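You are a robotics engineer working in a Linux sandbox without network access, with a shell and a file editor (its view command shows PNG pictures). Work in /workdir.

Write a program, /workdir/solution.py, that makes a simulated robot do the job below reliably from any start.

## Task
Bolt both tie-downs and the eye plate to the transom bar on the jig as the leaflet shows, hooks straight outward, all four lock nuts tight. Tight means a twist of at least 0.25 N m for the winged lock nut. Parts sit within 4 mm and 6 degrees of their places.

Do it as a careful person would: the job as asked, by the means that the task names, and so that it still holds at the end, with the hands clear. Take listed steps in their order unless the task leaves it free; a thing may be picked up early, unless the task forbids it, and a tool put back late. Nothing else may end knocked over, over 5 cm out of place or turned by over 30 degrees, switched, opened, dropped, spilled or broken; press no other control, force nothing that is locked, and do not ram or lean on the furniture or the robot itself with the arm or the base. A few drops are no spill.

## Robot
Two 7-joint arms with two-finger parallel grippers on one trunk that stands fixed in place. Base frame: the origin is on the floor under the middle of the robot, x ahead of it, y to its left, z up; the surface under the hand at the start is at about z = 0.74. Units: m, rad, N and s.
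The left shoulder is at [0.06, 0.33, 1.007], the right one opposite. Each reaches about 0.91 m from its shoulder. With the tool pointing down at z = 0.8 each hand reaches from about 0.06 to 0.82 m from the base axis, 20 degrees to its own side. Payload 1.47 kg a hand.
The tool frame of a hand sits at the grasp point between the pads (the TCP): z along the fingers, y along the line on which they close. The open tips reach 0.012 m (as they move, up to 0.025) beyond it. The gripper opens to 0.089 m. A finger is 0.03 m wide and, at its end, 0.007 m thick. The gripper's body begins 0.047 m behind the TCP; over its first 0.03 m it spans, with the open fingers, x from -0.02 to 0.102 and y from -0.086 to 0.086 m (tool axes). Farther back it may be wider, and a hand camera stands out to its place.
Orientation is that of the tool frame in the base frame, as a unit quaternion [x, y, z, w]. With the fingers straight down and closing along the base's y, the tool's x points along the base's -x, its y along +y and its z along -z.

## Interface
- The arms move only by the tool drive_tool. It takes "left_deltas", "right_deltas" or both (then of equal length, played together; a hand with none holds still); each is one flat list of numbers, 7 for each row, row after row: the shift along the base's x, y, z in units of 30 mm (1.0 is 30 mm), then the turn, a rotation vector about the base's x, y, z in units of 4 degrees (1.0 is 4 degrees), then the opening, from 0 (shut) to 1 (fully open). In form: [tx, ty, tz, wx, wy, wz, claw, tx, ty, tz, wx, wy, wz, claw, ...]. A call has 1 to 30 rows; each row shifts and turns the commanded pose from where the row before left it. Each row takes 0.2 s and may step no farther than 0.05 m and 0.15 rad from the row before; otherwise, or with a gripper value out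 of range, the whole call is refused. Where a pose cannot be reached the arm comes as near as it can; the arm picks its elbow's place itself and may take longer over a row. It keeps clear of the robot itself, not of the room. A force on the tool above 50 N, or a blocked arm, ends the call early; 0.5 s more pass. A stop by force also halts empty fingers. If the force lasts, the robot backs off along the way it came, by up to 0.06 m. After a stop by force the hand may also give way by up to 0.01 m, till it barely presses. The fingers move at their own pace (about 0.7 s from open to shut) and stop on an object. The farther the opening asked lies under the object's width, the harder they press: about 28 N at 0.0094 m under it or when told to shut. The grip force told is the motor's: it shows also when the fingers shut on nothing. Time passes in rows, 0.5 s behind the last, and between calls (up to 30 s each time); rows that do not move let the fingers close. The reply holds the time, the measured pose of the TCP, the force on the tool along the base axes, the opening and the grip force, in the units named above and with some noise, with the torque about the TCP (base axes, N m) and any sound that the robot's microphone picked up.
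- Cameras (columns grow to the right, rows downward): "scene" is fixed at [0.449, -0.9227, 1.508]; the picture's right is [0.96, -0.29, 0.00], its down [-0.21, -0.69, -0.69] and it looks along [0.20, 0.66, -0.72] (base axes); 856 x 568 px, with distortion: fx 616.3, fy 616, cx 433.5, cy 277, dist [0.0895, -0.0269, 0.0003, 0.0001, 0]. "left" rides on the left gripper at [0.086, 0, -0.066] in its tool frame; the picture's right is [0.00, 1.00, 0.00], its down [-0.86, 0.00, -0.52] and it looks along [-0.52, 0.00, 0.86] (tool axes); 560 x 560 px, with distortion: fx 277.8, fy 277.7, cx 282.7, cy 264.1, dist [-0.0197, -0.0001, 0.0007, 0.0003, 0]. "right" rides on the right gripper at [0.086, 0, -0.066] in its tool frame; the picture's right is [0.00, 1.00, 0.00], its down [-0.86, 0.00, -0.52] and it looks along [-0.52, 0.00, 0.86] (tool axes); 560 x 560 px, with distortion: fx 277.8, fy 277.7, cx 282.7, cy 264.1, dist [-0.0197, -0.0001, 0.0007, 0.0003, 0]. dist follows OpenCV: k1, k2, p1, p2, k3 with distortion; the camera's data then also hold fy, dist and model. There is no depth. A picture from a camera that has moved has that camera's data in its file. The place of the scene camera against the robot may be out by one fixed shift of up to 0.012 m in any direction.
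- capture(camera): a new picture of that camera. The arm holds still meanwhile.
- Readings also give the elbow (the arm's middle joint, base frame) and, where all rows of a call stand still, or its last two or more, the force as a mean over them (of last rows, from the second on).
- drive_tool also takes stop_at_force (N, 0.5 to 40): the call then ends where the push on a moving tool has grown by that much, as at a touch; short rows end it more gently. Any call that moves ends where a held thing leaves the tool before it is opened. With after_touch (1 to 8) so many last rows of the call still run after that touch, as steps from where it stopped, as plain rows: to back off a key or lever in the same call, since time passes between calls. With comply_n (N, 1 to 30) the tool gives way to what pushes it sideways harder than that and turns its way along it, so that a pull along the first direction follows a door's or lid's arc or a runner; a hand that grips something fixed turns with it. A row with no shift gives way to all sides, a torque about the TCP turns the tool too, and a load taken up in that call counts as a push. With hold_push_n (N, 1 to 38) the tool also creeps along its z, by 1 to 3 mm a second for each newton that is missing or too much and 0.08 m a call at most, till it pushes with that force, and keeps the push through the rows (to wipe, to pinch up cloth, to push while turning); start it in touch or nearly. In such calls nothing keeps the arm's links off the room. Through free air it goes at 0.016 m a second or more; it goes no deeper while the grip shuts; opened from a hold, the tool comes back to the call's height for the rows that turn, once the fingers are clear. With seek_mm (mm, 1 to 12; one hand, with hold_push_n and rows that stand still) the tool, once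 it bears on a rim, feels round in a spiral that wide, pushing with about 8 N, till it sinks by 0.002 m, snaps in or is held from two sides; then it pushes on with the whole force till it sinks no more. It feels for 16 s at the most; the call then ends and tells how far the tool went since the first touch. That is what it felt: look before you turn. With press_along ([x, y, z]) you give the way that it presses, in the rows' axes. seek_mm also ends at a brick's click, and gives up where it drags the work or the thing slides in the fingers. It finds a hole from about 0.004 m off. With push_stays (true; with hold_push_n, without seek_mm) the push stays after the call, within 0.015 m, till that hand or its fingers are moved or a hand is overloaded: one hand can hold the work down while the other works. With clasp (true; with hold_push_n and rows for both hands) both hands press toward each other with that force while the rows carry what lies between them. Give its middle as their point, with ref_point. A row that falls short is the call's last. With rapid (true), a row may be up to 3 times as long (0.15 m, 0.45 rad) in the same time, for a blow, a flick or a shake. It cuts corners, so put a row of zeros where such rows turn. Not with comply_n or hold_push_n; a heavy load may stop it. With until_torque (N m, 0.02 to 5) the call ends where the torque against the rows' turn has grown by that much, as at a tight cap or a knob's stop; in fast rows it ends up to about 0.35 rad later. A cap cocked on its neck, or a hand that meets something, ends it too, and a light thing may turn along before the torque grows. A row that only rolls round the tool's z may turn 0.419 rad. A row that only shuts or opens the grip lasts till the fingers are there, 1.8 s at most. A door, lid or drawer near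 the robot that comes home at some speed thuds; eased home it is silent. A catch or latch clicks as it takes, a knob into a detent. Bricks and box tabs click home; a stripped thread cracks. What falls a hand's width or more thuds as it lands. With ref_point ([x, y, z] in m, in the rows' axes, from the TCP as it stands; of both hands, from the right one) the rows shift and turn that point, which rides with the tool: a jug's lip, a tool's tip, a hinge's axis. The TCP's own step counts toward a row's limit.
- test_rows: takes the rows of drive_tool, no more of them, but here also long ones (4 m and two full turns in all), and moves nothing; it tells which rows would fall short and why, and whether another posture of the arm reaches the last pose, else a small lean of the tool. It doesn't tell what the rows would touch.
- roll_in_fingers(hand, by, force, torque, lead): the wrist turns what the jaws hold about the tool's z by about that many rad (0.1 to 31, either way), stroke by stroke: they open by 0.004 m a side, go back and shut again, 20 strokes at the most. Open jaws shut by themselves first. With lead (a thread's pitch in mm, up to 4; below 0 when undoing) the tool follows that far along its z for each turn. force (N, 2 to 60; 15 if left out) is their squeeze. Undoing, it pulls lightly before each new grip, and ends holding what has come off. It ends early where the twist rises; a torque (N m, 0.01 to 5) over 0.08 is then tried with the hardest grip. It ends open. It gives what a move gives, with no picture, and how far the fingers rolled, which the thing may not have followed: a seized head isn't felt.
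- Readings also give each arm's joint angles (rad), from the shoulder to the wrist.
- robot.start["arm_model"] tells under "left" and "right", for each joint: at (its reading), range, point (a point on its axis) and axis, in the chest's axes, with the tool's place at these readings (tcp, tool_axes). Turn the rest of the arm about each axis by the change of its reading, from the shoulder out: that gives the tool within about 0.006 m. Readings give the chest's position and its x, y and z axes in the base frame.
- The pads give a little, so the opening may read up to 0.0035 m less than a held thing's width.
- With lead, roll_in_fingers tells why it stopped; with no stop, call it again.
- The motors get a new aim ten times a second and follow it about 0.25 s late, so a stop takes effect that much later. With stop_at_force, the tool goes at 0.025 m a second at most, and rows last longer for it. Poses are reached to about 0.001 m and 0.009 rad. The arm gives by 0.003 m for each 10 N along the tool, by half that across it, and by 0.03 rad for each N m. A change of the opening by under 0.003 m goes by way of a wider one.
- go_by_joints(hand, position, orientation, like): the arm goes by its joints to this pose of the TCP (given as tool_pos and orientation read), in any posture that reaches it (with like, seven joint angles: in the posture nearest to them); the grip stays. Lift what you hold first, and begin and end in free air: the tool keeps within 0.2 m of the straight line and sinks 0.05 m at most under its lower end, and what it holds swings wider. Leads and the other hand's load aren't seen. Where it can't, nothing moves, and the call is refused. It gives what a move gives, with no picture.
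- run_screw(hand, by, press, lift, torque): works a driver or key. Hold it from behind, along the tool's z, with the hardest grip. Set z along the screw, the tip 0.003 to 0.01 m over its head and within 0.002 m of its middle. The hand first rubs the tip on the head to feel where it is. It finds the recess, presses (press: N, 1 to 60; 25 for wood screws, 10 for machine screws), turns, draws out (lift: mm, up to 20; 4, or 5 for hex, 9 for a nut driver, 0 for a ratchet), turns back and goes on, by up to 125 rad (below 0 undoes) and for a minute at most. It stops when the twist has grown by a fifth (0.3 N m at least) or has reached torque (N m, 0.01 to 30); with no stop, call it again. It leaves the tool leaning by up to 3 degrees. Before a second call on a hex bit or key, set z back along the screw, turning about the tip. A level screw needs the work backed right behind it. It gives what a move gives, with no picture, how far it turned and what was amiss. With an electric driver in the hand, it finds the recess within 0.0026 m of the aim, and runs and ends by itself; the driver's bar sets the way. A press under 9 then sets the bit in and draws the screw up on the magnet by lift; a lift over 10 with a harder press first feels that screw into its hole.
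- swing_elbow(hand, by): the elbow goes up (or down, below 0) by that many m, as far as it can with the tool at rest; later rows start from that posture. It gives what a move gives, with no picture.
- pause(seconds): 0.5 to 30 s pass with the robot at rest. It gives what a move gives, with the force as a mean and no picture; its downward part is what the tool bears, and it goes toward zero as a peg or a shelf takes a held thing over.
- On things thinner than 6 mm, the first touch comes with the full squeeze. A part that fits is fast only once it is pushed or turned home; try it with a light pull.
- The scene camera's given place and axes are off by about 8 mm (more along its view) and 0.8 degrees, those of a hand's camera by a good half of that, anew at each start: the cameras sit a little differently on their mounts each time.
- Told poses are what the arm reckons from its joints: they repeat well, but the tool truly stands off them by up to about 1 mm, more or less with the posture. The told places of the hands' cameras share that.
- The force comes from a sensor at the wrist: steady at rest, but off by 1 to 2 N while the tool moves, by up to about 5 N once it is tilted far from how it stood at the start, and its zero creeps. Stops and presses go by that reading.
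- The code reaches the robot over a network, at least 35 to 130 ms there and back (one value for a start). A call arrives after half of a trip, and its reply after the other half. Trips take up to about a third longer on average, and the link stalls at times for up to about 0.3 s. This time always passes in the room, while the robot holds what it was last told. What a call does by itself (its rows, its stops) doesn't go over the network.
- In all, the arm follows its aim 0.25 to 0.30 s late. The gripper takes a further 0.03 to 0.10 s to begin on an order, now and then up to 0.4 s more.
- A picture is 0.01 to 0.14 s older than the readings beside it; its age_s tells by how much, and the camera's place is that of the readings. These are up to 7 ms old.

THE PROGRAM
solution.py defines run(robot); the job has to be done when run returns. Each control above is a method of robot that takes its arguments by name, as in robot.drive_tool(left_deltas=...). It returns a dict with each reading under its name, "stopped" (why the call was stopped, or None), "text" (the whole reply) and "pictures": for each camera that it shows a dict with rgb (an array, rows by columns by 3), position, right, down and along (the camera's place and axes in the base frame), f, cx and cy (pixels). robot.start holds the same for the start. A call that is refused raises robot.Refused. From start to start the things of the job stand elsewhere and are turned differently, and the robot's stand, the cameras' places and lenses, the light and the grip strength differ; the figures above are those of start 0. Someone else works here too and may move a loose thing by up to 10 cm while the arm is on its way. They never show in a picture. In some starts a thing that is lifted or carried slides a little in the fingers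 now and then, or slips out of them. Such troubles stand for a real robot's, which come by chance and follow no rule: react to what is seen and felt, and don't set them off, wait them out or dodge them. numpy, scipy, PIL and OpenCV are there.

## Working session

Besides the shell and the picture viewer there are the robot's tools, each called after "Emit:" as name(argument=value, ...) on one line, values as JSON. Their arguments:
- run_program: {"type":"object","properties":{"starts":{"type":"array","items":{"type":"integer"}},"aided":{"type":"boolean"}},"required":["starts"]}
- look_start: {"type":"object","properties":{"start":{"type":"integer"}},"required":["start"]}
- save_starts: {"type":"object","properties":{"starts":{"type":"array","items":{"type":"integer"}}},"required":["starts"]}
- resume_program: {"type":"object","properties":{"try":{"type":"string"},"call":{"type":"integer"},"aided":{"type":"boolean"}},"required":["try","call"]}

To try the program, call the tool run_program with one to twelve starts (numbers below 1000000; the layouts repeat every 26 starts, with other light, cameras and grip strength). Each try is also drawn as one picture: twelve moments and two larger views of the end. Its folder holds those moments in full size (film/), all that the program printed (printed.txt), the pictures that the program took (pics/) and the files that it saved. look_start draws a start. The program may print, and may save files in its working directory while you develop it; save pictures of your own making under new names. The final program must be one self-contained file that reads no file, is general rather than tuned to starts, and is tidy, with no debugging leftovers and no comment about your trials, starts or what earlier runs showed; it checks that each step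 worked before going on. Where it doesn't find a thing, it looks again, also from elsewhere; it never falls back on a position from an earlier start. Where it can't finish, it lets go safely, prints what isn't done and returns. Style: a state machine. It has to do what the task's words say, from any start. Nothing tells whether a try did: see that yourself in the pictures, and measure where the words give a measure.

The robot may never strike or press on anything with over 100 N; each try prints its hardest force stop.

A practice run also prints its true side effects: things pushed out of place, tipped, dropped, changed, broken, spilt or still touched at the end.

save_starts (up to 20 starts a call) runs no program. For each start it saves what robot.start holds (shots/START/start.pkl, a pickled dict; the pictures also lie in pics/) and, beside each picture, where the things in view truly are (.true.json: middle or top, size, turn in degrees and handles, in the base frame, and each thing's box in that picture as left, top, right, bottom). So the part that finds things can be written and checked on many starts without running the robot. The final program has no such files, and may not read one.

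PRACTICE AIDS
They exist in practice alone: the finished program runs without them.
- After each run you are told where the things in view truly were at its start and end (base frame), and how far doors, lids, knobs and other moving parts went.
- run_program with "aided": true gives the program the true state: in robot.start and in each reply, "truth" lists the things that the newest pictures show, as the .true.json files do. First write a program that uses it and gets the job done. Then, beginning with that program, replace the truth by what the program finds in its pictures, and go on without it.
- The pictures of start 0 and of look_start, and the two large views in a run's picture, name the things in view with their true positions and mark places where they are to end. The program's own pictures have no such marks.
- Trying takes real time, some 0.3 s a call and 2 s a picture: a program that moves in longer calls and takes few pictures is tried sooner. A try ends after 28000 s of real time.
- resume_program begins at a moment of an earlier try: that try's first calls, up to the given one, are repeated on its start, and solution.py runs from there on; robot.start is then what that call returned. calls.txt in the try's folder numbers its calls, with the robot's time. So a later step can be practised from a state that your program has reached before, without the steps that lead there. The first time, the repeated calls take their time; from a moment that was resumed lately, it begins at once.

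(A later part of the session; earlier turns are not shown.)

```bash
cd /workdir; ls; wc -l src/*.py; cat src/a_head.py src/e_parts.py src/f_room.py
```

```text
benches.pkl
build.py
cal0.pkl
cands.pkl
cands2.pkl
dev.py
drops
e1.py
ed.py
f1.out
f1.txt
f2.out
fake.py
geo.py
held.pkl
heldv.pkl
kin0.py
lab.py
lib0.py
mont.py
mounts.pkl
old
p.out
pics
qs.pkl
runs
shots
solution.py
src
st.py
start0
t.py
t10.py
t11.py
t12.py
t13.py
t14.py
t15.py
t2.py
t3.py
t4.py
t5.py
t6.py
t7.py
t8.py
t9.py
view
x1.py
x10.py
x11.py
x12.py
x13.py
x14.py
x2.py
x3.py
x4.py
x5.py
x6.py
x7.py
x8.py
x9.py
   106 src/a_head.py
   199 src/b_arm.py
   173 src/c_view.py
   192 src/d_find.py
    51 src/dbg.py
   264 src/e_parts.py
   128 src/f_room.py
   196 src/g_bench.py
   239 src/h_plan.py
   151 src/i_moves.py
   591 src/j_job.py
  2290 total
"""Bolts two tie-downs and an eye plate to a transom bar, as the leaflet shows."""
from contextlib import suppress
from dataclasses import dataclass, replace
from enum import Enum, auto
from functools import cache, cached_property, partial
from itertools import combinations, islice, product

import cv2
import numpy as np
from scipy.fft import fft2, ifft2, next_fast_len
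from scipy.ndimage import maximum_filter
from scipy.optimize import least_squares
from scipy.spatial.distance import cdist
from scipy.spatial.transform import Rotation

MM = 0.001
DEG = np.pi / 180
UP = np.array([0.0, 0.0, 1.0])
TABLE = 0.74


class Trouble(Exception):
    """A step did not work out; the state machine decides what follows."""


class Slip(Trouble):
    """What was between the fingers has left them."""


def wrap(angle, period=2 * np.pi):
    return (angle + period / 2) % period - period / 2


def unit(angle):
    return np.array([np.cos(angle), np.sin(angle), 0.0])


def bearing(vector):
    return np.arctan2(vector[..., 1], vector[..., 0])


def turn(rotvec):
    return cv2.Rodrigues(np.asarray(rotvec, float))[0]


def rotvec(matrix):
    return Rotation.from_matrix(matrix).as_rotvec()


def yawed(angle):
    return turn(UP * angle)


def lean_of(axes):
    return np.arccos(np.clip(axes[2, 2], -1, 1))


def at_height(point, z):
    return np.array([point[0], point[1], z])


def apart(a, b):
    """Distance of two points, seen from above."""
    return np.hypot(a[0] - b[0], a[1] - b[1])


def block(x, y, z):
    """A box between the given bounds in mm; a single number stands for both sides of zero."""
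    return np.array([(-bound, bound) if np.ndim(bound) == 0 else bound for bound in (x, y, z)]).T * MM


def fill(low, high, spacing):
    """Points on the faces of a box."""
    ticks = [np.linspace(a, b, 2 + int((b - a) / spacing)) for a, b in zip(low, high)]
    points = np.array(np.meshgrid(*ticks)).reshape(3, -1).T
    return points[((points == low) | (points == high)).any(1)]


class Pose:
    """A place with axes; a single number for the axes is a turn about the upright."""

    def __init__(self, place, axes=0.0):
        self.place = np.array(place, float)
        self.axes = yawed(axes) if np.ndim(axes) == 0 else axes

    @property
    def yaw(self):
        return bearing(self.axes[:, 0])

    @property
    def inverse(self):
        return Pose(-self.place @ self.axes, self.axes.T)

    def carry(self, points):
        return self.place + np.asarray(points) @ self.axes.T

    def __matmul__(self, other):
        return Pose(self.carry(other.place), self.axes @ other.axes)

    def __add__(self, offset):
        return Pose(self.place + offset, self.axes)

    def __sub__(self, offset):
        return Pose(self.place - offset, self.axes)


# ---------------------------------------------------------------- the parts (sizes in mm)


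def hexagon(x, z, across_flats):
    corners = [unit(angle) * across_flats / np.sqrt(3) + [x, 0, z] for angle in np.arange(30, 391, 60) * DEG]
    return np.vstack([stroke(a + 0.15 * (b - a), b + 0.15 * (a - b), 4) for a, b in zip(corners, corners[1:])])


@dataclass(eq=False)
class Grasp:
    """The tool's pose in a part's frame, and the width between the pads there."""
    tool: Pose
    width: float
    room: float
    effort: float
    mounting: float = 0.0
    drags: bool = False
    flush: object = None
    sink: float = 0.0
    inward: float = 0.0
    squeeze: float = 0.02

    @property
    def lifted(self):
        """What the grasp becomes in the air, where a box in a rolled grasp turns flush with the pads."""
        return self.flush or self

    @cached_property
    def drop(self):
        """How high above a flat seat the part has to be let go, for the fingers to stay clear of that seat."""
        lowest = self.tool.carry([(x, 0, tip_reach(self.width)) for x in (-0.015, 0.015)])[:, 2].min()
        return max(0.0, 1.1 * MM - lowest)

    def held(self, reached):
        """The part's pose in the tool's frame, once the pads have centred it from where the tool reached."""
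        miss = self.tool.inverse @ reached
        return (self.lifted.tool @ Pose(miss.place * [1, 0, 1], turn(rotvec(miss.axes) * [0, 1, 0]))).inverse


def pinch(tips, width, heading, tilt, roll=0.0, room=12, effort=0.0, **rest):
    """The grasp that has the middle of the finger tips at tips. A very flat one comes down behind and moves inward."""
    axes = attitude(heading * DEG, tilt * DEG, roll * DEG)
    place = np.array(tips) * MM - axes[:, 2] * tip_reach(width * MM)
    return Grasp(Pose(place, axes), width * MM, room * MM, effort, inward=0.06 * (tilt > 55), **rest)


def pinch_at(spot, width, heading, tilt, depth, aside=0.0, **rest):
    """The grasp that has the spot depth behind the tips, and aside from the pads' middle toward their low side."""
    axes = attitude(heading * DEG, tilt * DEG)
    return pinch(np.array(spot) + depth * axes[:, 2] + aside * axes[:, 0], width, heading, tilt, **rest)


def pinch_shallow(z, width, heading, tilt, **rest):
    """A grasp on a part's upright axis at the height z, with the finger tips reaching little beyond."""
    return pinch_at((0, 0, z), width, heading, tilt, 3.5, np.clip(tilt / 2.2, -9.3, 9.3), **rest)


def pinch_low(spot, width, heading, tilt, depth=7.0, roll=0.0, **rest):
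    """A grasp with the finger tips' low corner that deep under the spot, or else down to a touch on the level below."""
    axes, floor = attitude(heading * DEG, tilt * DEG, roll * DEG), 1.2 + (width / 2 + 10) * np.sin(abs(roll) * DEG)
    low = max(floor, spot[2] - depth)
    behind = max(0.65 / np.tan(abs(tilt) * DEG), (spot[2] - low) * np.tan((45 - abs(tilt)) * DEG))
    tips = at_height(spot, low) + np.sign(tilt) * (15 * axes[:, 0] - behind * unit(heading * DEG))
    return pinch(tips, width, heading, tilt, roll, sink=3.5 * MM * (low < floor + 1), **rest)


def pinch_across(x, width, top, low, heading, tilt, roll, **rest):
    """A grasp across a box that lies along x. Rolled, it holds between one side and the far upper edge."""
    flush = pinch_across(x, width, top, low + 0.95 * abs(roll), heading, tilt, 0, **rest) if roll else None
    low += 15 * np.sin(tilt * DEG) + 10 * np.sin(abs(roll) * DEG)
    span = width * np.cos(roll * DEG) + (top - low) * np.sin(abs(roll) * DEG)
    way = np.sign(roll * np.cos(heading * DEG))
    tips = (x, way * (span * np.cos(roll * DEG) - width) / 2, low + span / 2 * np.sin(abs(roll) * DEG))
    return pinch(tips, span, heading, tilt, roll, flush=flush, **rest)


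@dataclass(eq=False)
class Posture:
    """A way to lie on something level: the thing's pose over that level, how it then looks and how it may be taken."""
    pose: Pose
    shape: Shape
    grasps: list
    propped: bool = False


@dataclass(eq=False)
class Kind:
    """A sort of thing: how it looks, what room it takes, how it may be held and where it belongs on the jig.

    Its play is how far it may be off in the fingers, if the camera can tell that. Let go at a lean under steady, it
    comes to stand upright.
    """
    name: str
    shape: Shape
    blocks: list
    grasps: list = ()
    seats: list = ()
    turns: int = 1
    entry: float = 0.0
    weight: float = 0.0
    twist: float = 0.0
    slides: float = 0.0
    play: tuple = None
    steady: float = 20 * DEG

    def __post_init__(self):
        self.hull = np.vstack([fill(*bounds, 9 * MM) for bounds in self.blocks])
        self.large = self.shape.span > 0.03
        self.upright = Posture(Pose((0, 0, 0)), self.shape, self.grasps)
        self.postures = [self.upright]

    def may_lie(self, shape, leans, width=0.0, waists=(), squeeze=8 * MM, propped=()):
        """Adds postures, given as turns about z, x and y in degrees; the propped ones need something to lean on.

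        With waists it is then taken across its width: each gives a height on its axis, the tips' depth and a roll.
        """
        for angles in [*leans, *propped]:
            axes = Rotation.from_euler("zxy", angles, degrees=True).as_matrix()
            pose = Pose(-at_height(axes @ shape.edges[:, :3].mean(0), (self.hull @ axes[2]).min()), axes)
            grasps = [pinch_low(pose.carry(z * MM * UP) / MM, width, heading + 90 * bool(angles[1]), tilt, depth, roll,
                                room=room, effort=rank + 8 / room + 2 * (tilt > 55), squeeze=squeeze)
                      for rank, (z, depth, roll) in enumerate(waists)
                      for heading, tilt, room in product((0, 180), (-30, -20, -10, 10, 20, 30, 40, 50, 60), (14, 6))]
            grasps = [replace(grasp, tool=pose.inverse @ grasp.tool) for grasp in grasps]
            usual = [grasp for grasp in self.grasps if not grasp.flush and axes[2] @ grasp.tool.axes[:, 2] < -0.6]
            self.postures.append(Posture(pose, shape, grasps or usual, angles in propped))


def seats_at(xs, z, yaws=(0, 0, 0, 0)):
    return [Pose(np.array([x, 0, z]) * MM, yaw) for x, yaw in zip(xs, yaws)]


def washer(name, radius, z, slides=0.0):
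    headings = range(0, 360, 10)
    grasps = [pinch_shallow(1, 2 * radius, heading, tilt, room=9, effort=abs(tilt - 20) / 20, squeeze=5.5 * MM)
              for heading in headings for tilt in (0, 10, 20, 30, 40)]
    grasps += [pinch_low((0, 0, 1), 2 * radius, heading, tilt, room=7, effort=abs(abs(tilt) - 20) / 8, squeeze=LIGHT,
                         mounting=0 if 0 < tilt < 55 else np.inf)
               for heading in headings for tilt in (-20, 10, 20, 35, 60)]
    kind = Kind(name, Shape([ring(0, 2, radius, 32), ring(0, 1.9, 5.85, 16)], 0.0, 0.7),
                [block(0.9 * radius, 0.9 * radius, (0, 2))], grasps, seats_at(HOLES, z), 36, (BOLT_TOP - z) * MM,
                slides=slides, play=on_level(4 * MM), steady=45 * DEG)
    kind.may_lie(kind.shape, [], 2 * radius, [(1, 7, 0), (1, 3.5, 0), (1, 2, 0)], LIGHT,
                 [(0, 0, lean) for lean in (20, 38, 56)])
    return kind


def rack(name, length, width, top, rings, pitch, peg_top, least):
    edges = [frame(length, width, top)] + [ring(x, *rings) for x in row_of_four(pitch)]
    pegs = [block((x - 5, x + 5), 5, (0, peg_top)) for x in row_of_four(pitch)]
    return Kind(name, Shape(edges, np.pi, least), [block(length / 2, width / 2, (0, top))] + pegs)


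def pivoting(pitch, yaw):
    """The play of a large part: it may slide and pivot between the pads."""
    return 4 * MM, 1.5 * MM, 9 * MM, 0, pitch * DEG, yaw * DEG


LIGHT = 3.2 * MM  # a squeeze under which the pads do not ride over a washer's rim
HOLES = np.array([-120.0, -48.0, 48.0, 120.0])
HOOKED = 9  # how deep the finger tips go into the bar's holes
BOSS_TOP, BOLT_FOOT, BOLT_TOP, BAR_FOOT, BAR_TOP = 18.8, 13.6, 76.8, 21.8, 59.8

JIG = Kind("jig", Shape([frame(338, 58, 7.5)] + [ring(x, BOSS_TOP, 13.3) for x in HOLES], np.pi, 0.6),
           [block(169, 29, (0, 7.5))] + [block((x - 13, x + 13), 13, (0, BOSS_TOP)) for x in HOLES])
BOLT_RACK = rack("bolt rack", 171, 41, 10.5, (10.5, 9.6), 42, 10.5, 0.55)
WIDE_RACK = rack("rack of wide washers", 197, 38, 6, (21, 16), 50, 25, 0.68)
GOLD_RACK = rack("rack of gold washers", 167, 38, 6, (21, 12), 43, 25, 0.64)

LEAFLET_WIDTH = 420
LEAFLET = Kind("leaflet", Shape([frame(2, LEAFLET_WIDTH, 0)], 0, 1),
               [block((0.55 * z - 10, 0.55 * z + 30), LEAFLET_WIDTH / 2 + 15, (z, z + 30)) for z in range(0, 270, 30)])

BOLT = Kind("bolt", Shape([hexagon(0, 6, 14.3), ring(0, 63, 3.5, 16)], np.pi / 3, 0.5),
            [block(8, 8, (0, 6)), block(4.75, 4.75, (0, 63))],
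            [pinch_at((0, 0, 48), 9.5, heading, tilt, 12, effort=abs(tilt - 20) / 20)
             for heading in range(0, 360, 10) for tilt in (0, 10, 20, 30, 40)],
            seats_at(HOLES, BOLT_FOOT), 6, (BOSS_TOP - BOLT_FOOT) * MM, steady=8 * DEG)
SHANK = np.vstack([stroke((-3, y, 9), (-3, y, 39), 8) for y in (-1.2, 0, 1.2)])
BOLT.may_lie(Shape([stroke((-2, y, 9), (-2, y, 40), 9) for y in (-3.3, 3.3)]
                   + [stroke((-2, y, 44), (-2, y, 58), 3) for y in (-4.4, 4.4)]
                   + [ring(0, *band, (135, 225)) for band in ((0, 7.5, 6), (6, 7.5, 4), (41.5, 4.75, 4))], 0, 0.45,
                   [(SHANK, stroke((0, y, 12), (0, y, 39), 8), 0.06) for y in (-8, 8)]
                   + [(SHANK, stroke((-3, 0, 45), (-3, 0, 59), 8), 0.12),
                      (stroke((-7, -3, 3), (-7, 3, 3), 5), stroke((0, -4, -8), (0, 4, -8), 5), 0.0)]),
             [(0, 0, 93)], 9.5, [(36, 7, 0), (50, 7, 0), (36, 3, 0), (54, 3, 0), (22, 3, 0)],
             propped=[(0, 0, 82), (0, 0, 104)])
WIDE = washer("wide washer", 16, BAR_FOOT - 2, slides=25 * MM)
GOLD = washer("gold washer", 12, BAR_TOP + 3)
BAR = Kind("bar", Shape([frame(520, 50, 38)] + [ring(x, 38, 5.4, 12) for x in HOLES], np.pi, 0.6),
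           [block(260, 25, (0, 38))],
           [pinch_across(14 * np.tan(tilt * DEG) * np.cos(heading * DEG), 50, 38, 6, heading, tilt, roll, room=16,
                         effort=abs(roll) / 4 + tilt / 30, mounting=(roll / 3.5) ** 2)
            for heading in (0, 180) for tilt in (0, 10, 20, 28, 35) for roll in (0, -6, 6, -11, 11, -15, 15)]
           + [pinch_at(((a + b) / 2, 0, 38 - HOOKED), opening, heading, 45, 0, 15,
                       room=0, effort=5, mounting=np.inf, drags=True)
              for a, b, opening in zip(HOLES, HOLES[1:], (65, 88.8, 65)) for heading in (90, 270)],
           seats_at([0], BAR_FOOT), 2, (BOLT_TOP - BAR_FOOT) * MM, weight=6.0, play=pivoting(1.5, 0.3))
EYE = Kind("eye plate", Shape([frame(132, 40, 3, 9)] + [ring(x, 3, 5.4, 12) for x in HOLES[1:3]], np.pi, 0.7),
           [block(66, 20, (0, 3)), block(3.5, 18, (0, 41))],
           [pinch_at((0, 0, 28), 7, heading, tilt, 14, room=16, effort=abs(tilt - 20) / 20)
            for heading in (90, 270) for tilt in (0, 10, 20, 30, 40, 50)]
           + [pinch_at((0, 0, 20), 36, heading, tilt, 8, effort=tilt / 20, mounting=np.inf)
              for heading in (0, 180) for tilt in (0, 15, 30, 40, 50)],
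           seats_at([0], BAR_TOP), 2, (BOLT_TOP - BAR_TOP) * MM, weight=1.6, play=pivoting(5, 0.5))
EYE.may_lie(Shape([EYE.shape.edges], 0, 0.55),
            [(0, 18, 0)] + [(0, roll, pitch) for roll in (-15, 0, 15) for pitch in (11, 25)])
STRAP = np.vstack([stroke((72, y, 40), (98, y, 40), 5) for y in (-8, 0, 8)])
TIE = Kind("tie-down",
           Shape([stroke((-18, -16, 3), (-18, 16, 3), 10), ring(0, 3, 5.4, 14)]
                 + [stroke((-12, y, 3), (36, y, 3), 14) for y in (-22, 22)], 2 * np.pi, 0.7,
                 [(ring(8, 3, 16), STRAP, 0.38), (ring(30, 0, 60), STRAP, 0.16)]),
           [block((-18, 48), 22, (0, 3)), block((48, 139), 28, (0, 30)), block((57, 130), 28, (0, 41)),
            block((66, 117), 28, (0, 53)), block((110, 146), 22, (30, 62)), block((139, 198), 20, (0, 20))],
           [pinch_across(93 + 10 * np.tan(tilt * DEG) * np.cos(heading * DEG), 56, 50, 10 - abs(roll) / 6,
                         heading, tilt, roll, room=14, effort=abs(roll) / 6 + tilt / 30,
                         mounting=0 if heading == 180 and roll == 0 else np.inf)
            for heading in (0, 180) for tilt in (0, 10, 20, 30, 40) for roll in (0, -8, 8, -15, 15, -22, 22, -28, 28)],
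           seats_at(HOLES[[0, 3]], BAR_TOP, (np.pi, 0)), 1, (BOLT_TOP - BAR_TOP) * MM, weight=2.4,
           play=pivoting(4, 0.7))
TIE.may_lie(TIE.shape, [(0, 0, -9), (0, 0, 9), (0, -15, 0), (0, 15, 0)])
NUT = Kind("wing nut",
           Shape([ring(0, 12, 8.5, 16), ring(0, 12, 6.7, 12)]
                 + [stroke((s * 14, y, 22), (s * 21, y, 22), 4) for s in (-1, 1) for y in (-2.15, 2.15)], np.pi, 0.5,
                 [(ring(0, 12, 7.6), ring(0, 12, 2), 0.15)]),
           [block(8.5, 8.5, (0, 12)), block(23, 2.2, (7, 22))],
           [pinch_shallow(8, 17, heading + skew, tilt, room=14, effort=abs(tilt) / 15 + abs(skew) / 20,
                          mounting=0 if 0 <= tilt <= 20 else np.inf)
            for heading in (0, 180) for skew in (0, -18, 18) for tilt in (-28, -15, 0, 10, 20, 30, 45, 60)]
           + [pinch_at((0, 0, 18), 46, heading, tilt, 8, effort=2 + abs(tilt) / 15, mounting=np.inf)
              for heading in (90, 270) for tilt in (-28, -15, 0, 15, 30, 45, 60)],
           seats_at(HOLES, BAR_TOP + 5), 36, (BOLT_TOP - BAR_TOP - 5) * MM, twist=80 * DEG, steady=33 * DEG)
WING_CORNERS = ((9, 2), (19.7, 6.7), (23.5, 13.5), (21.5, 21.6), (15.5, 21.6), (9, 11))
WINGS = [outline([(s * x, 2.15, z) for x, z in WING_CORNERS]) for s in (-1, 1)]
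WING_ROOTS = [stroke((s * 11, y, 3), (s * 20, y, 7), 4) for s in (-1, 1) for y in (-2.15, 2.15)]
WING_TIPS = [(14, 9, 0), (14, 9, -9), (14, 9, 9)]
NUT_FOOT = [ring(0, 0, 8.5, 16), ring(0, 0, 4.7, 10)]
BLADES = [(stroke((s * 15, 2.15, 8), (s * 19, 2.15, 19), 5), stroke((s * 27, 0, 8), (s * 27, 0, 22), 5), 0.11)
          for s in (-1, 1)]
NUT.may_lie(Shape(WINGS + [ring(0, z, 8.5, 6, (30, 150)) for z in (0, 12)], 0, 0.42, BLADES),
            [(-16, 90, 0), (16, 90, 0)], 46, WING_TIPS)
NUT.may_lie(Shape(WINGS + NUT_FOOT, 0, 0.42, BLADES), [(0, 123, 0)], 46, WING_TIPS)
NUT.may_lie(Shape(NUT_FOOT + WING_ROOTS, 0, 0.55), [(0, 180, 0)], 46, WING_TIPS)


def seat_marks(kind, seat):
    """The edges, in the jig's frame, of what a part has to meet: a socket's boss, or the tips of bolts."""
    if kind is BOLT:
        return ring(HOLES[seat], BOSS_TOP, 13.3, 32)
    xs = {BAR: HOLES, EYE: HOLES[1:3]}.get(kind, [kind.seats[seat].place[0] / MM])
    return np.vstack([ring(x, BOLT_TOP, 3.4, 16) for x in xs])


def shows_bolt(view, socket):
    """Whether the view shows the tip and both flanks of a bolt that stands upright in the socket."""
    edges = np.vstack([BOLT.shape.top] + [stroke((0, y, 25), (0, y, 60), 8) for y in (-4.75, 4.75)])
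    seen, _ = sight(view, edges, Pose(socket.place, bearing(view.place - socket.place)), on_level(4.5 * MM))
    clarity = agreement(view, seen.carry(edges[:, :3]), edges[:, 3:] @ seen.axes.T).mean()
    dbg("check bolt", (seen.place - socket.place) / MM, clarity, err(BOLT, socket))  #D
    return clarity > 0.33 and apart(seen.place, socket.place) < 4 * MM


STOCK = ((BOLT_RACK, BOLT, 42, 6), (WIDE_RACK, WIDE, 50, 19), (GOLD_RACK, GOLD, 43, 19))
LEAFLET_ORDER = (BOLT, WIDE, BAR, EYE, TIE, GOLD, NUT)
# ---------------------------------------------------------------- room and reach


@dataclass(eq=False)
class Thing:
    """One thing on the bench, where it was last seen. Its doubts are places at which taking it has failed."""
    kind: Kind
    pose: Pose
    rack: object = None
    nook: Pose = None
    seat: int = None
    shifts: int = 0
    shunned: tuple = ()
    doubts: tuple = ()

    def __post_init__(self):
        self.posture = self.kind.upright

    @property
    def loose(self):
        """Whether it is a part that lies on the bench by itself."""
        return bool(self.kind.grasps) and self.rack is None and self.seat is None

    @property
    def fallen(self):
        return self.posture is not self.kind.upright

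    @property
    def hull(self):
        return self.pose.carry(self.kind.hull)

    @property
    def middle(self):
        return self.pose.carry(self.kind.shape.edges[:, :3].mean(0))

    def lay(self, pose):
        """Notes that the thing has been brought to this place on the bench."""
        self.pose, self.posture = Pose(at_height(pose.place, TABLE), pose.yaw), self.kind.upright
        self.shifts, self.shunned = self.shifts + 1, ()

    @property
    def grasps(self):
        """The grasps that suit it where it stands, and are unlike those that have failed there.

        Only over a rack can the fingers reach below an upright thing.
        """
        return [grasp for grasp in self.posture.grasps if (self.fallen or not (grasp.sink if self.rack else grasp.drop))
                and all(np.abs(grasp.tool.axes - failed.tool.axes).max() > 0.12 for failed in self.shunned)]


def with_shadows(things):
    """The things, and once more on the bench those that hang over it."""
    return things + [Thing(thing.kind, Pose(at_height(thing.pose.place, TABLE), thing.pose.axes)) for thing in things
                     if thing.kind in (BAR, TIE) and thing.pose.place[2] > TABLE + 0.02]


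def upward(points):
    """The points, and where they pass when they rise out from among the things."""
    return np.vstack([points + rise * UP for rise in np.arange(0, 0.101, 0.02)])


class Obstacles:
    """The boxes that some things take up."""

    def __init__(self, things):
        boxes = [(thing.pose, bounds) for thing in things for bounds in thing.kind.blocks]
        self.middles = np.reshape([pose.carry(bounds.mean(0)) for pose, bounds in boxes], (-1, 3))
        self.halves = np.reshape([(high - low) / 2 for _, (low, high) in boxes], (-1, 3))
        self.axes = np.reshape([pose.axes for pose, _ in boxes], (-1, 3, 3))
        self.extents = (np.abs(self.axes) @ self.halves[..., None])[..., 0]
        self.top = (self.middles + self.extents)[:, 2].max(initial=TABLE)

    def near(self, points, margin):
        """The boxes that come within the margin of the points' bounds: middle, half size and axes of each."""
        near = ((self.middles + self.extents + margin > points.min(0, initial=np.inf))
                & (self.middles - self.extents - margin < points.max(0, initial=-np.inf))).all(1)
        return zip(self.middles[near, :, None], self.halves[near, :, None], self.axes[near])

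    def gaps(self, points, enough):
        """How far each point keeps from the boxes, up to what is enough; below zero inside one."""
        points = np.ascontiguousarray(points.T)
        least = np.full(points.shape[1], enough)
        for middle, half, axes in self.near(points.T, enough):
            beyond = np.abs(axes.T @ (points - middle)) - half
            least = np.minimum(least, np.sqrt((np.maximum(beyond, 0) ** 2).sum(0)) + np.minimum(beyond.max(0), 0))
        return least

    def clearance(self, points, enough=15 * MM):
        return self.gaps(points[points[:, 2] < self.top + enough], enough).min(initial=enough)

    def hide(self, points, eye):
        """Which of the points lie behind a box, seen from the eye."""
        hidden = np.zeros(len(points), bool)
        for middle, half, axes in self.near(np.vstack([points, eye]), 0.0):
            starts, ways = axes.T @ (points.T - middle), axes.T @ (eye - points).T + 1e-9
            first, second = (-half - starts) / ways, (half - starts) / ways
            hidden |= np.maximum(first, second).min(0) > np.maximum(np.minimum(first, second).max(0), 0.005)
        return hidden

    def levels(self, middle, reach):
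        """The heights near middle at which something may come to rest: the bench's and those of broad, low boxes."""
        tops = (self.middles + self.extents)[:, 2]
        near = (np.abs(self.middles - middle) < self.extents + reach)[:, :2].all(1)
        return sorted({TABLE, *tops[near & (self.halves[:, :2].min(1) > 0.0125) & (tops < TABLE + 0.064)].round(4)})

    def crowding(self, arm, tool, opening, inward=0.0):
        """How tight the room is for the arm on its way down, and inward, to the pose; infinite where it would touch."""
        hull, back = arm.hull(tool, opening), backed(tool, inward).place - tool.place
        low = hull[hull[:, 2] < self.top + 8 * MM]
        room = self.clearance(np.vstack([upward(low + back)] + [low, low + back / 2] * bool(inward)), 8 * MM)
        if room < MM or hull[:, 2].min() < TABLE + MM:
            return np.inf
        return ((8 * MM - room) / (4 * MM)) ** 2

    def taking(self, arm, grasp, pose):
        return self.crowding(arm, pose @ grasp.tool, grasp.width + grasp.room, grasp.inward)

    def leaving(self, arm, grasp, pose):
        return self.crowding(arm, pose @ grasp.lifted.tool + grasp.drop * UP,
                             min(FULL_OPENING, grasp.lifted.width + 6 * MM))


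def strain(arm, tool, rise):
    """How hard it is for the arm to stand at the pose and to rise from it; infinite where it cannot."""
    spare, spin = np.minimum(arm.spare(tool), arm.spare(tool + rise * UP)), np.abs(arm.spin(tool))
    cost = (np.maximum(0.0, 0.035 - spare) / 0.012) ** 2 + (spin / (100 * DEG)) ** 2
    cost += 8 * np.maximum(0.0, 0.2 - arm.bend(tool))
    return np.where((spare < 0) | (spin > 160 * DEG), np.inf, cost)
```

```bash
cd /workdir; cat src/g_bench.py
```

```text
# ---------------------------------------------------------------- what is on the bench

BENCH_MIDDLE, BENCH_REACH = np.array([0.73, -0.05, TABLE]), np.array([0.25, 0.68])
EXPECTED = {JIG: 1, BAR: 1, WIDE_RACK: 1, GOLD_RACK: 1, EYE: 1, TIE: 2, BOLT_RACK: 1, NUT: 4,
            WIDE: 4, GOLD: 4, BOLT: 4}  # the plainest first: what is found rules out its look-alikes


class Bench:
    """The things that have been found, and the looking for them."""

    def __init__(self):
        self.things = []
        self.leaflet = []

    def of(self, kind):
        return [thing for thing in self.things if thing.kind is kind]

    def besides(self, thing):
        return [other for other in self.things if other is not thing]

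    def in_rack(self, rack):
        return [thing for thing in self.things if thing.rack is rack and thing.seat is None]

    def apart_from(self, thing):
        """The things that do not move with this one."""
        return [other for other in self.besides(thing) if other not in self.in_rack(thing)]

    @property
    def mounted(self):
        return [self.jig] + [thing for thing in self.things if thing.seat is not None]

    @property
    def jig(self):
        return self.of(JIG)[0]

    def free_seats(self, kind):
        return [seat for seat in range(len(kind.seats)) if all(thing.seat != seat for thing in self.of(kind))]

    def seat_pose(self, kind, seat):
        return self.jig.pose @ kind.seats[seat]

    def waiting(self, kind):
        """The parts of a kind that are still to be mounted, in the order of the seats."""
        return sorted((thing for thing in self.of(kind) if thing.seat is None),
                      key=lambda thing: self.jig.pose.inverse.carry(thing.pose.place)[0])

    def seat_for(self, thing):
        return self.free_seats(thing.kind)[self.waiting(thing.kind).index(thing)]

    def seated(self, thing):
        """The part as it will stand once it is mounted."""
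        return Thing(thing.kind, self.seat_pose(thing.kind, self.seat_for(thing)))

    def notice_seat(self, thing):
        """Counts the part as mounted if it has been found on a free seat. Returns whether it has."""
        for seat in self.free_seats(thing.kind):
            if np.linalg.norm(thing.pose.place - self.seat_pose(thing.kind, seat).place) < 4 * MM and not thing.fallen:
                thing.seat = seat
        return thing.seat is not None

    def overhang(self, thing):
        """The room that the large parts other than this one will take once they are mounted."""
        return [self.seated(other) for kind in (BAR, TIE) for other in self.waiting(kind) if other is not thing]

    @cached_property
    def bounds(self):
        """The least and the greatest x and y of the things as they first stood: the bench spans at least these."""
        corners = np.vstack([thing.hull[:, :2] for thing in self.things])
        return corners.min(0), corners.max(0)

    @cached_property
    def spots(self):
        """Places on the bench at which a part may be put down."""
        (low, high), margin = self.bounds, (0.025, 0.04)
        ticks = map(np.arange, low + margin, high - margin, (0.008, 0.02))
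        return np.array([(x, y, TABLE) for x, y in product(*ticks)])

    def jutting(self, points):
        """How far each point stands out of the bounds, along x and along y."""
        low, high = self.bounds
        return np.abs(points[..., :2] - np.clip(points[..., :2], low, high))

    def missing(self):
        return [kind for kind, count in EXPECTED.items() if len(self.of(kind)) < count]

    def candidates(self, posture, views, middle, reach, others, feet=(TABLE,)):
        """Where near middle the views show a thing in this posture, on one of the levels feet: (score, pose)."""
        obstacles, shape = Obstacles(others), posture.shape
        for score, level in sweep(views, shape.laid(posture.pose), middle, reach, feet, obstacles):
            pose, spot = level @ posture.pose, level.place[None]
            borne = level.place[2] == TABLE or obstacles.clearance(spot) < MM
            free = (obstacles.clearance(spot + max(4 * MM, posture.pose.place[2]) * UP) > 2.5 * MM
                    and obstacles.clearance(pose.carry(shape.edges[:, :3])) > -3 * MM)
            if borne and free and shape.looks_right(views, pose):
                dbg("  candidate", pz(pose), score)  #D
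                yield score, pose

    def take_stock(self, views):
        """Adds the things that the views show and that are still missing. A rack's parts come with the rack."""
        racked = [kind for rack_kind, kind, _, _ in STOCK if not self.of(rack_kind)]
        for kind in [kind for kind in self.missing() if kind not in racked]:
            for _, pose in self.candidates(kind.upright, views, BENCH_MIDDLE, BENCH_REACH, self.things):
                self.add(Thing(kind, fit(views, kind.shape.edges, pose, ON_LEVEL)[0]))
                if len(self.of(kind)) == EXPECTED[kind]:
                    break

    def find_leaflet(self, picture):
        """Finds the foot of the bright sheet behind the things in a picture of the scene. Returns whether it has."""
        view = View(picture, np.zeros(6), Pose((0, 0, 0)), 0.0)
        light, patch = view.rgb.min(2), np.zeros(view.rgb.shape[:2], np.uint8)
        cv2.circle(patch, view.project(BENCH_MIDDLE + [0.33, 0, 0.12]).astype(int).tolist(), 17, 1, -1)
        if not patch.any():
            return False
        bright = (light > 0.75 * np.percentile(light[patch > 0], 70)).astype(np.uint8)
        bright = cv2.morphologyEx(bright, cv2.MORPH_CLOSE, np.ones((5, 5), np.uint8))
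        _, labels = cv2.connectedComponents(cv2.morphologyEx(bright, cv2.MORPH_OPEN, np.ones((3, 3), np.uint8)))
        sheet = cv2.findNonZero((labels == np.bincount(labels[patch > 0]).argmax()).astype(np.uint8))
        corners = view.on_level(cv2.approxPolyDP(cv2.convexHull(sheet), 12, True), TABLE)
        right, left = sorted(sorted(corners, key=lambda corner: corner[0])[:2], key=lambda corner: corner[1])
        if abs(apart(left, right) - LEAFLET_WIDTH * MM) > 0.04 or left[1] - right[1] < 0.35:
            return False
        self.leaflet = [Thing(LEAFLET, Pose((left + right) / 2, bearing(left - right) - np.pi / 2))]
        return True

    def fence_off(self):
        """Keeps loads from all the room behind the things, where the leaflet may stand."""
        far = max(thing.hull[:, 0].max() for thing in self.things if abs(thing.pose.place[1] - BENCH_MIDDLE[1]) < 0.25)
        self.leaflet = [Thing(LEAFLET, Pose((far + 0.03, BENCH_MIDDLE[1] + y, TABLE))) for y in (-0.13, 0.1)]

    def find_again(self, thing, views, middle, reach, postures):
        """Looks for a thing in its rack, then near middle in any of the postures. A rack takes its parts along."""
        kind = thing.kind
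        if thing.rack:
            self.find_again(thing.rack, views, thing.rack.pose.place, 0.12, thing.rack.kind.postures)
            pose, support = fit(views, kind.shape.top, thing.rack.pose @ thing.nook, on_level(2 * MM))
            dbg("  nook", pz(pose), support)  #D
            if support > 0.5:
                thing.pose, thing.posture = pose, kind.upright
                return True
        others = [other for other in self.apart_from(thing) if not (other.kind is BOLT and kind in (WIDE, GOLD))]
        feet = Obstacles([other for other in others if other.kind.shape.span > kind.shape.span]).levels(middle, reach)
        props = Obstacles(others)
        found = [(score - 0.04 * sum(apart(pose.place, place) < 0.012 for place in thing.doubts)
                  - 0.15 * (posture.propped and props.clearance(pose.carry(kind.hull)) > 4 * MM), pose, posture)
                 for posture in postures
                 for score, pose in islice(self.candidates(posture, views, middle, reach, others, feet), 3)]
        found = [(score, pose, posture) for score, pose, posture in found if score > posture.shape.least]
        if not found:
            return False
        _, pose, thing.posture = max(found, key=lambda candidate: candidate[0])
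        if not thing.fallen:
            turned = wrap(pose.yaw - thing.pose.yaw, kind.shape.period) if kind.shape.period else 0.0
            pose = fit(views, kind.shape.edges, Pose(pose.place, thing.pose.yaw + turned), ON_LEVEL)[0]
        dbg("found", kind.name, pz(thing.pose), pz(pose), _)  #D
        for part in self.in_rack(thing):
            part.pose = pose @ part.nook
        thing.pose, thing.rack = pose, None
        return True

    def review(self, views):
        """Follows the things that somebody may have moved."""
        for thing in self.things:
            if thing.loose and not thing.fallen or self.in_rack(thing):
                self.find_again(thing, views, thing.pose.place, 0.12, [thing.posture])

    def pinpoint(self, view, edges, pose, freedom, landmarks=()):
        """Sights edges in the frame of pose: first together with those of the landmarks near them, then alone.

        Returns the pose, and the share of the edges that the view confirms.
        """
        obstacles = Obstacles(self.things)

        def shown(some):
            return some[~obstacles.hide(pose.carry(some[:, :3]), view.place)]

        own = shown(edges)
        around = np.vstack([own] + [shown(carried(pose.inverse @ thing.pose, thing.kind.shape.edges))
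                                    for thing in landmarks])
        around = around[cdist(around[:, :2], edges[:, :2]).min(1) < 0.03]
        coarse, support = sight(view, around, pose, freedom)
        if len(own) in (0, len(around)):
            return coarse, support
        fine, own_support = fit([view], own, coarse, on_level(MM), (2, 1.5))
        dbg("  pinpoint", (coarse.place - pose.place) / MM, (fine.place - coarse.place) / MM, len(own), len(around))  #D
        trusted = own_support > 0.6 and apart(fine.place, coarse.place) < 1.5 * MM
        return fine if trusted else coarse, max(support, own_support)

    def add(self, thing):
        """Notes a thing and, for a rack, the four parts that stand in it."""
        self.things.append(thing)
        if thing.kind is JIG and np.sin(thing.pose.yaw) < 0:
            thing.pose = thing.pose @ Pose((0, 0, 0), np.pi)
        for rack_kind, kind, pitch, z in STOCK:
            if thing.kind is rack_kind:
                nooks = [Pose(np.array([x, 0, z]) * MM) for x in row_of_four(pitch)]
                self.things += [Thing(kind, thing.pose @ nook, thing, nook) for nook in nooks]
```

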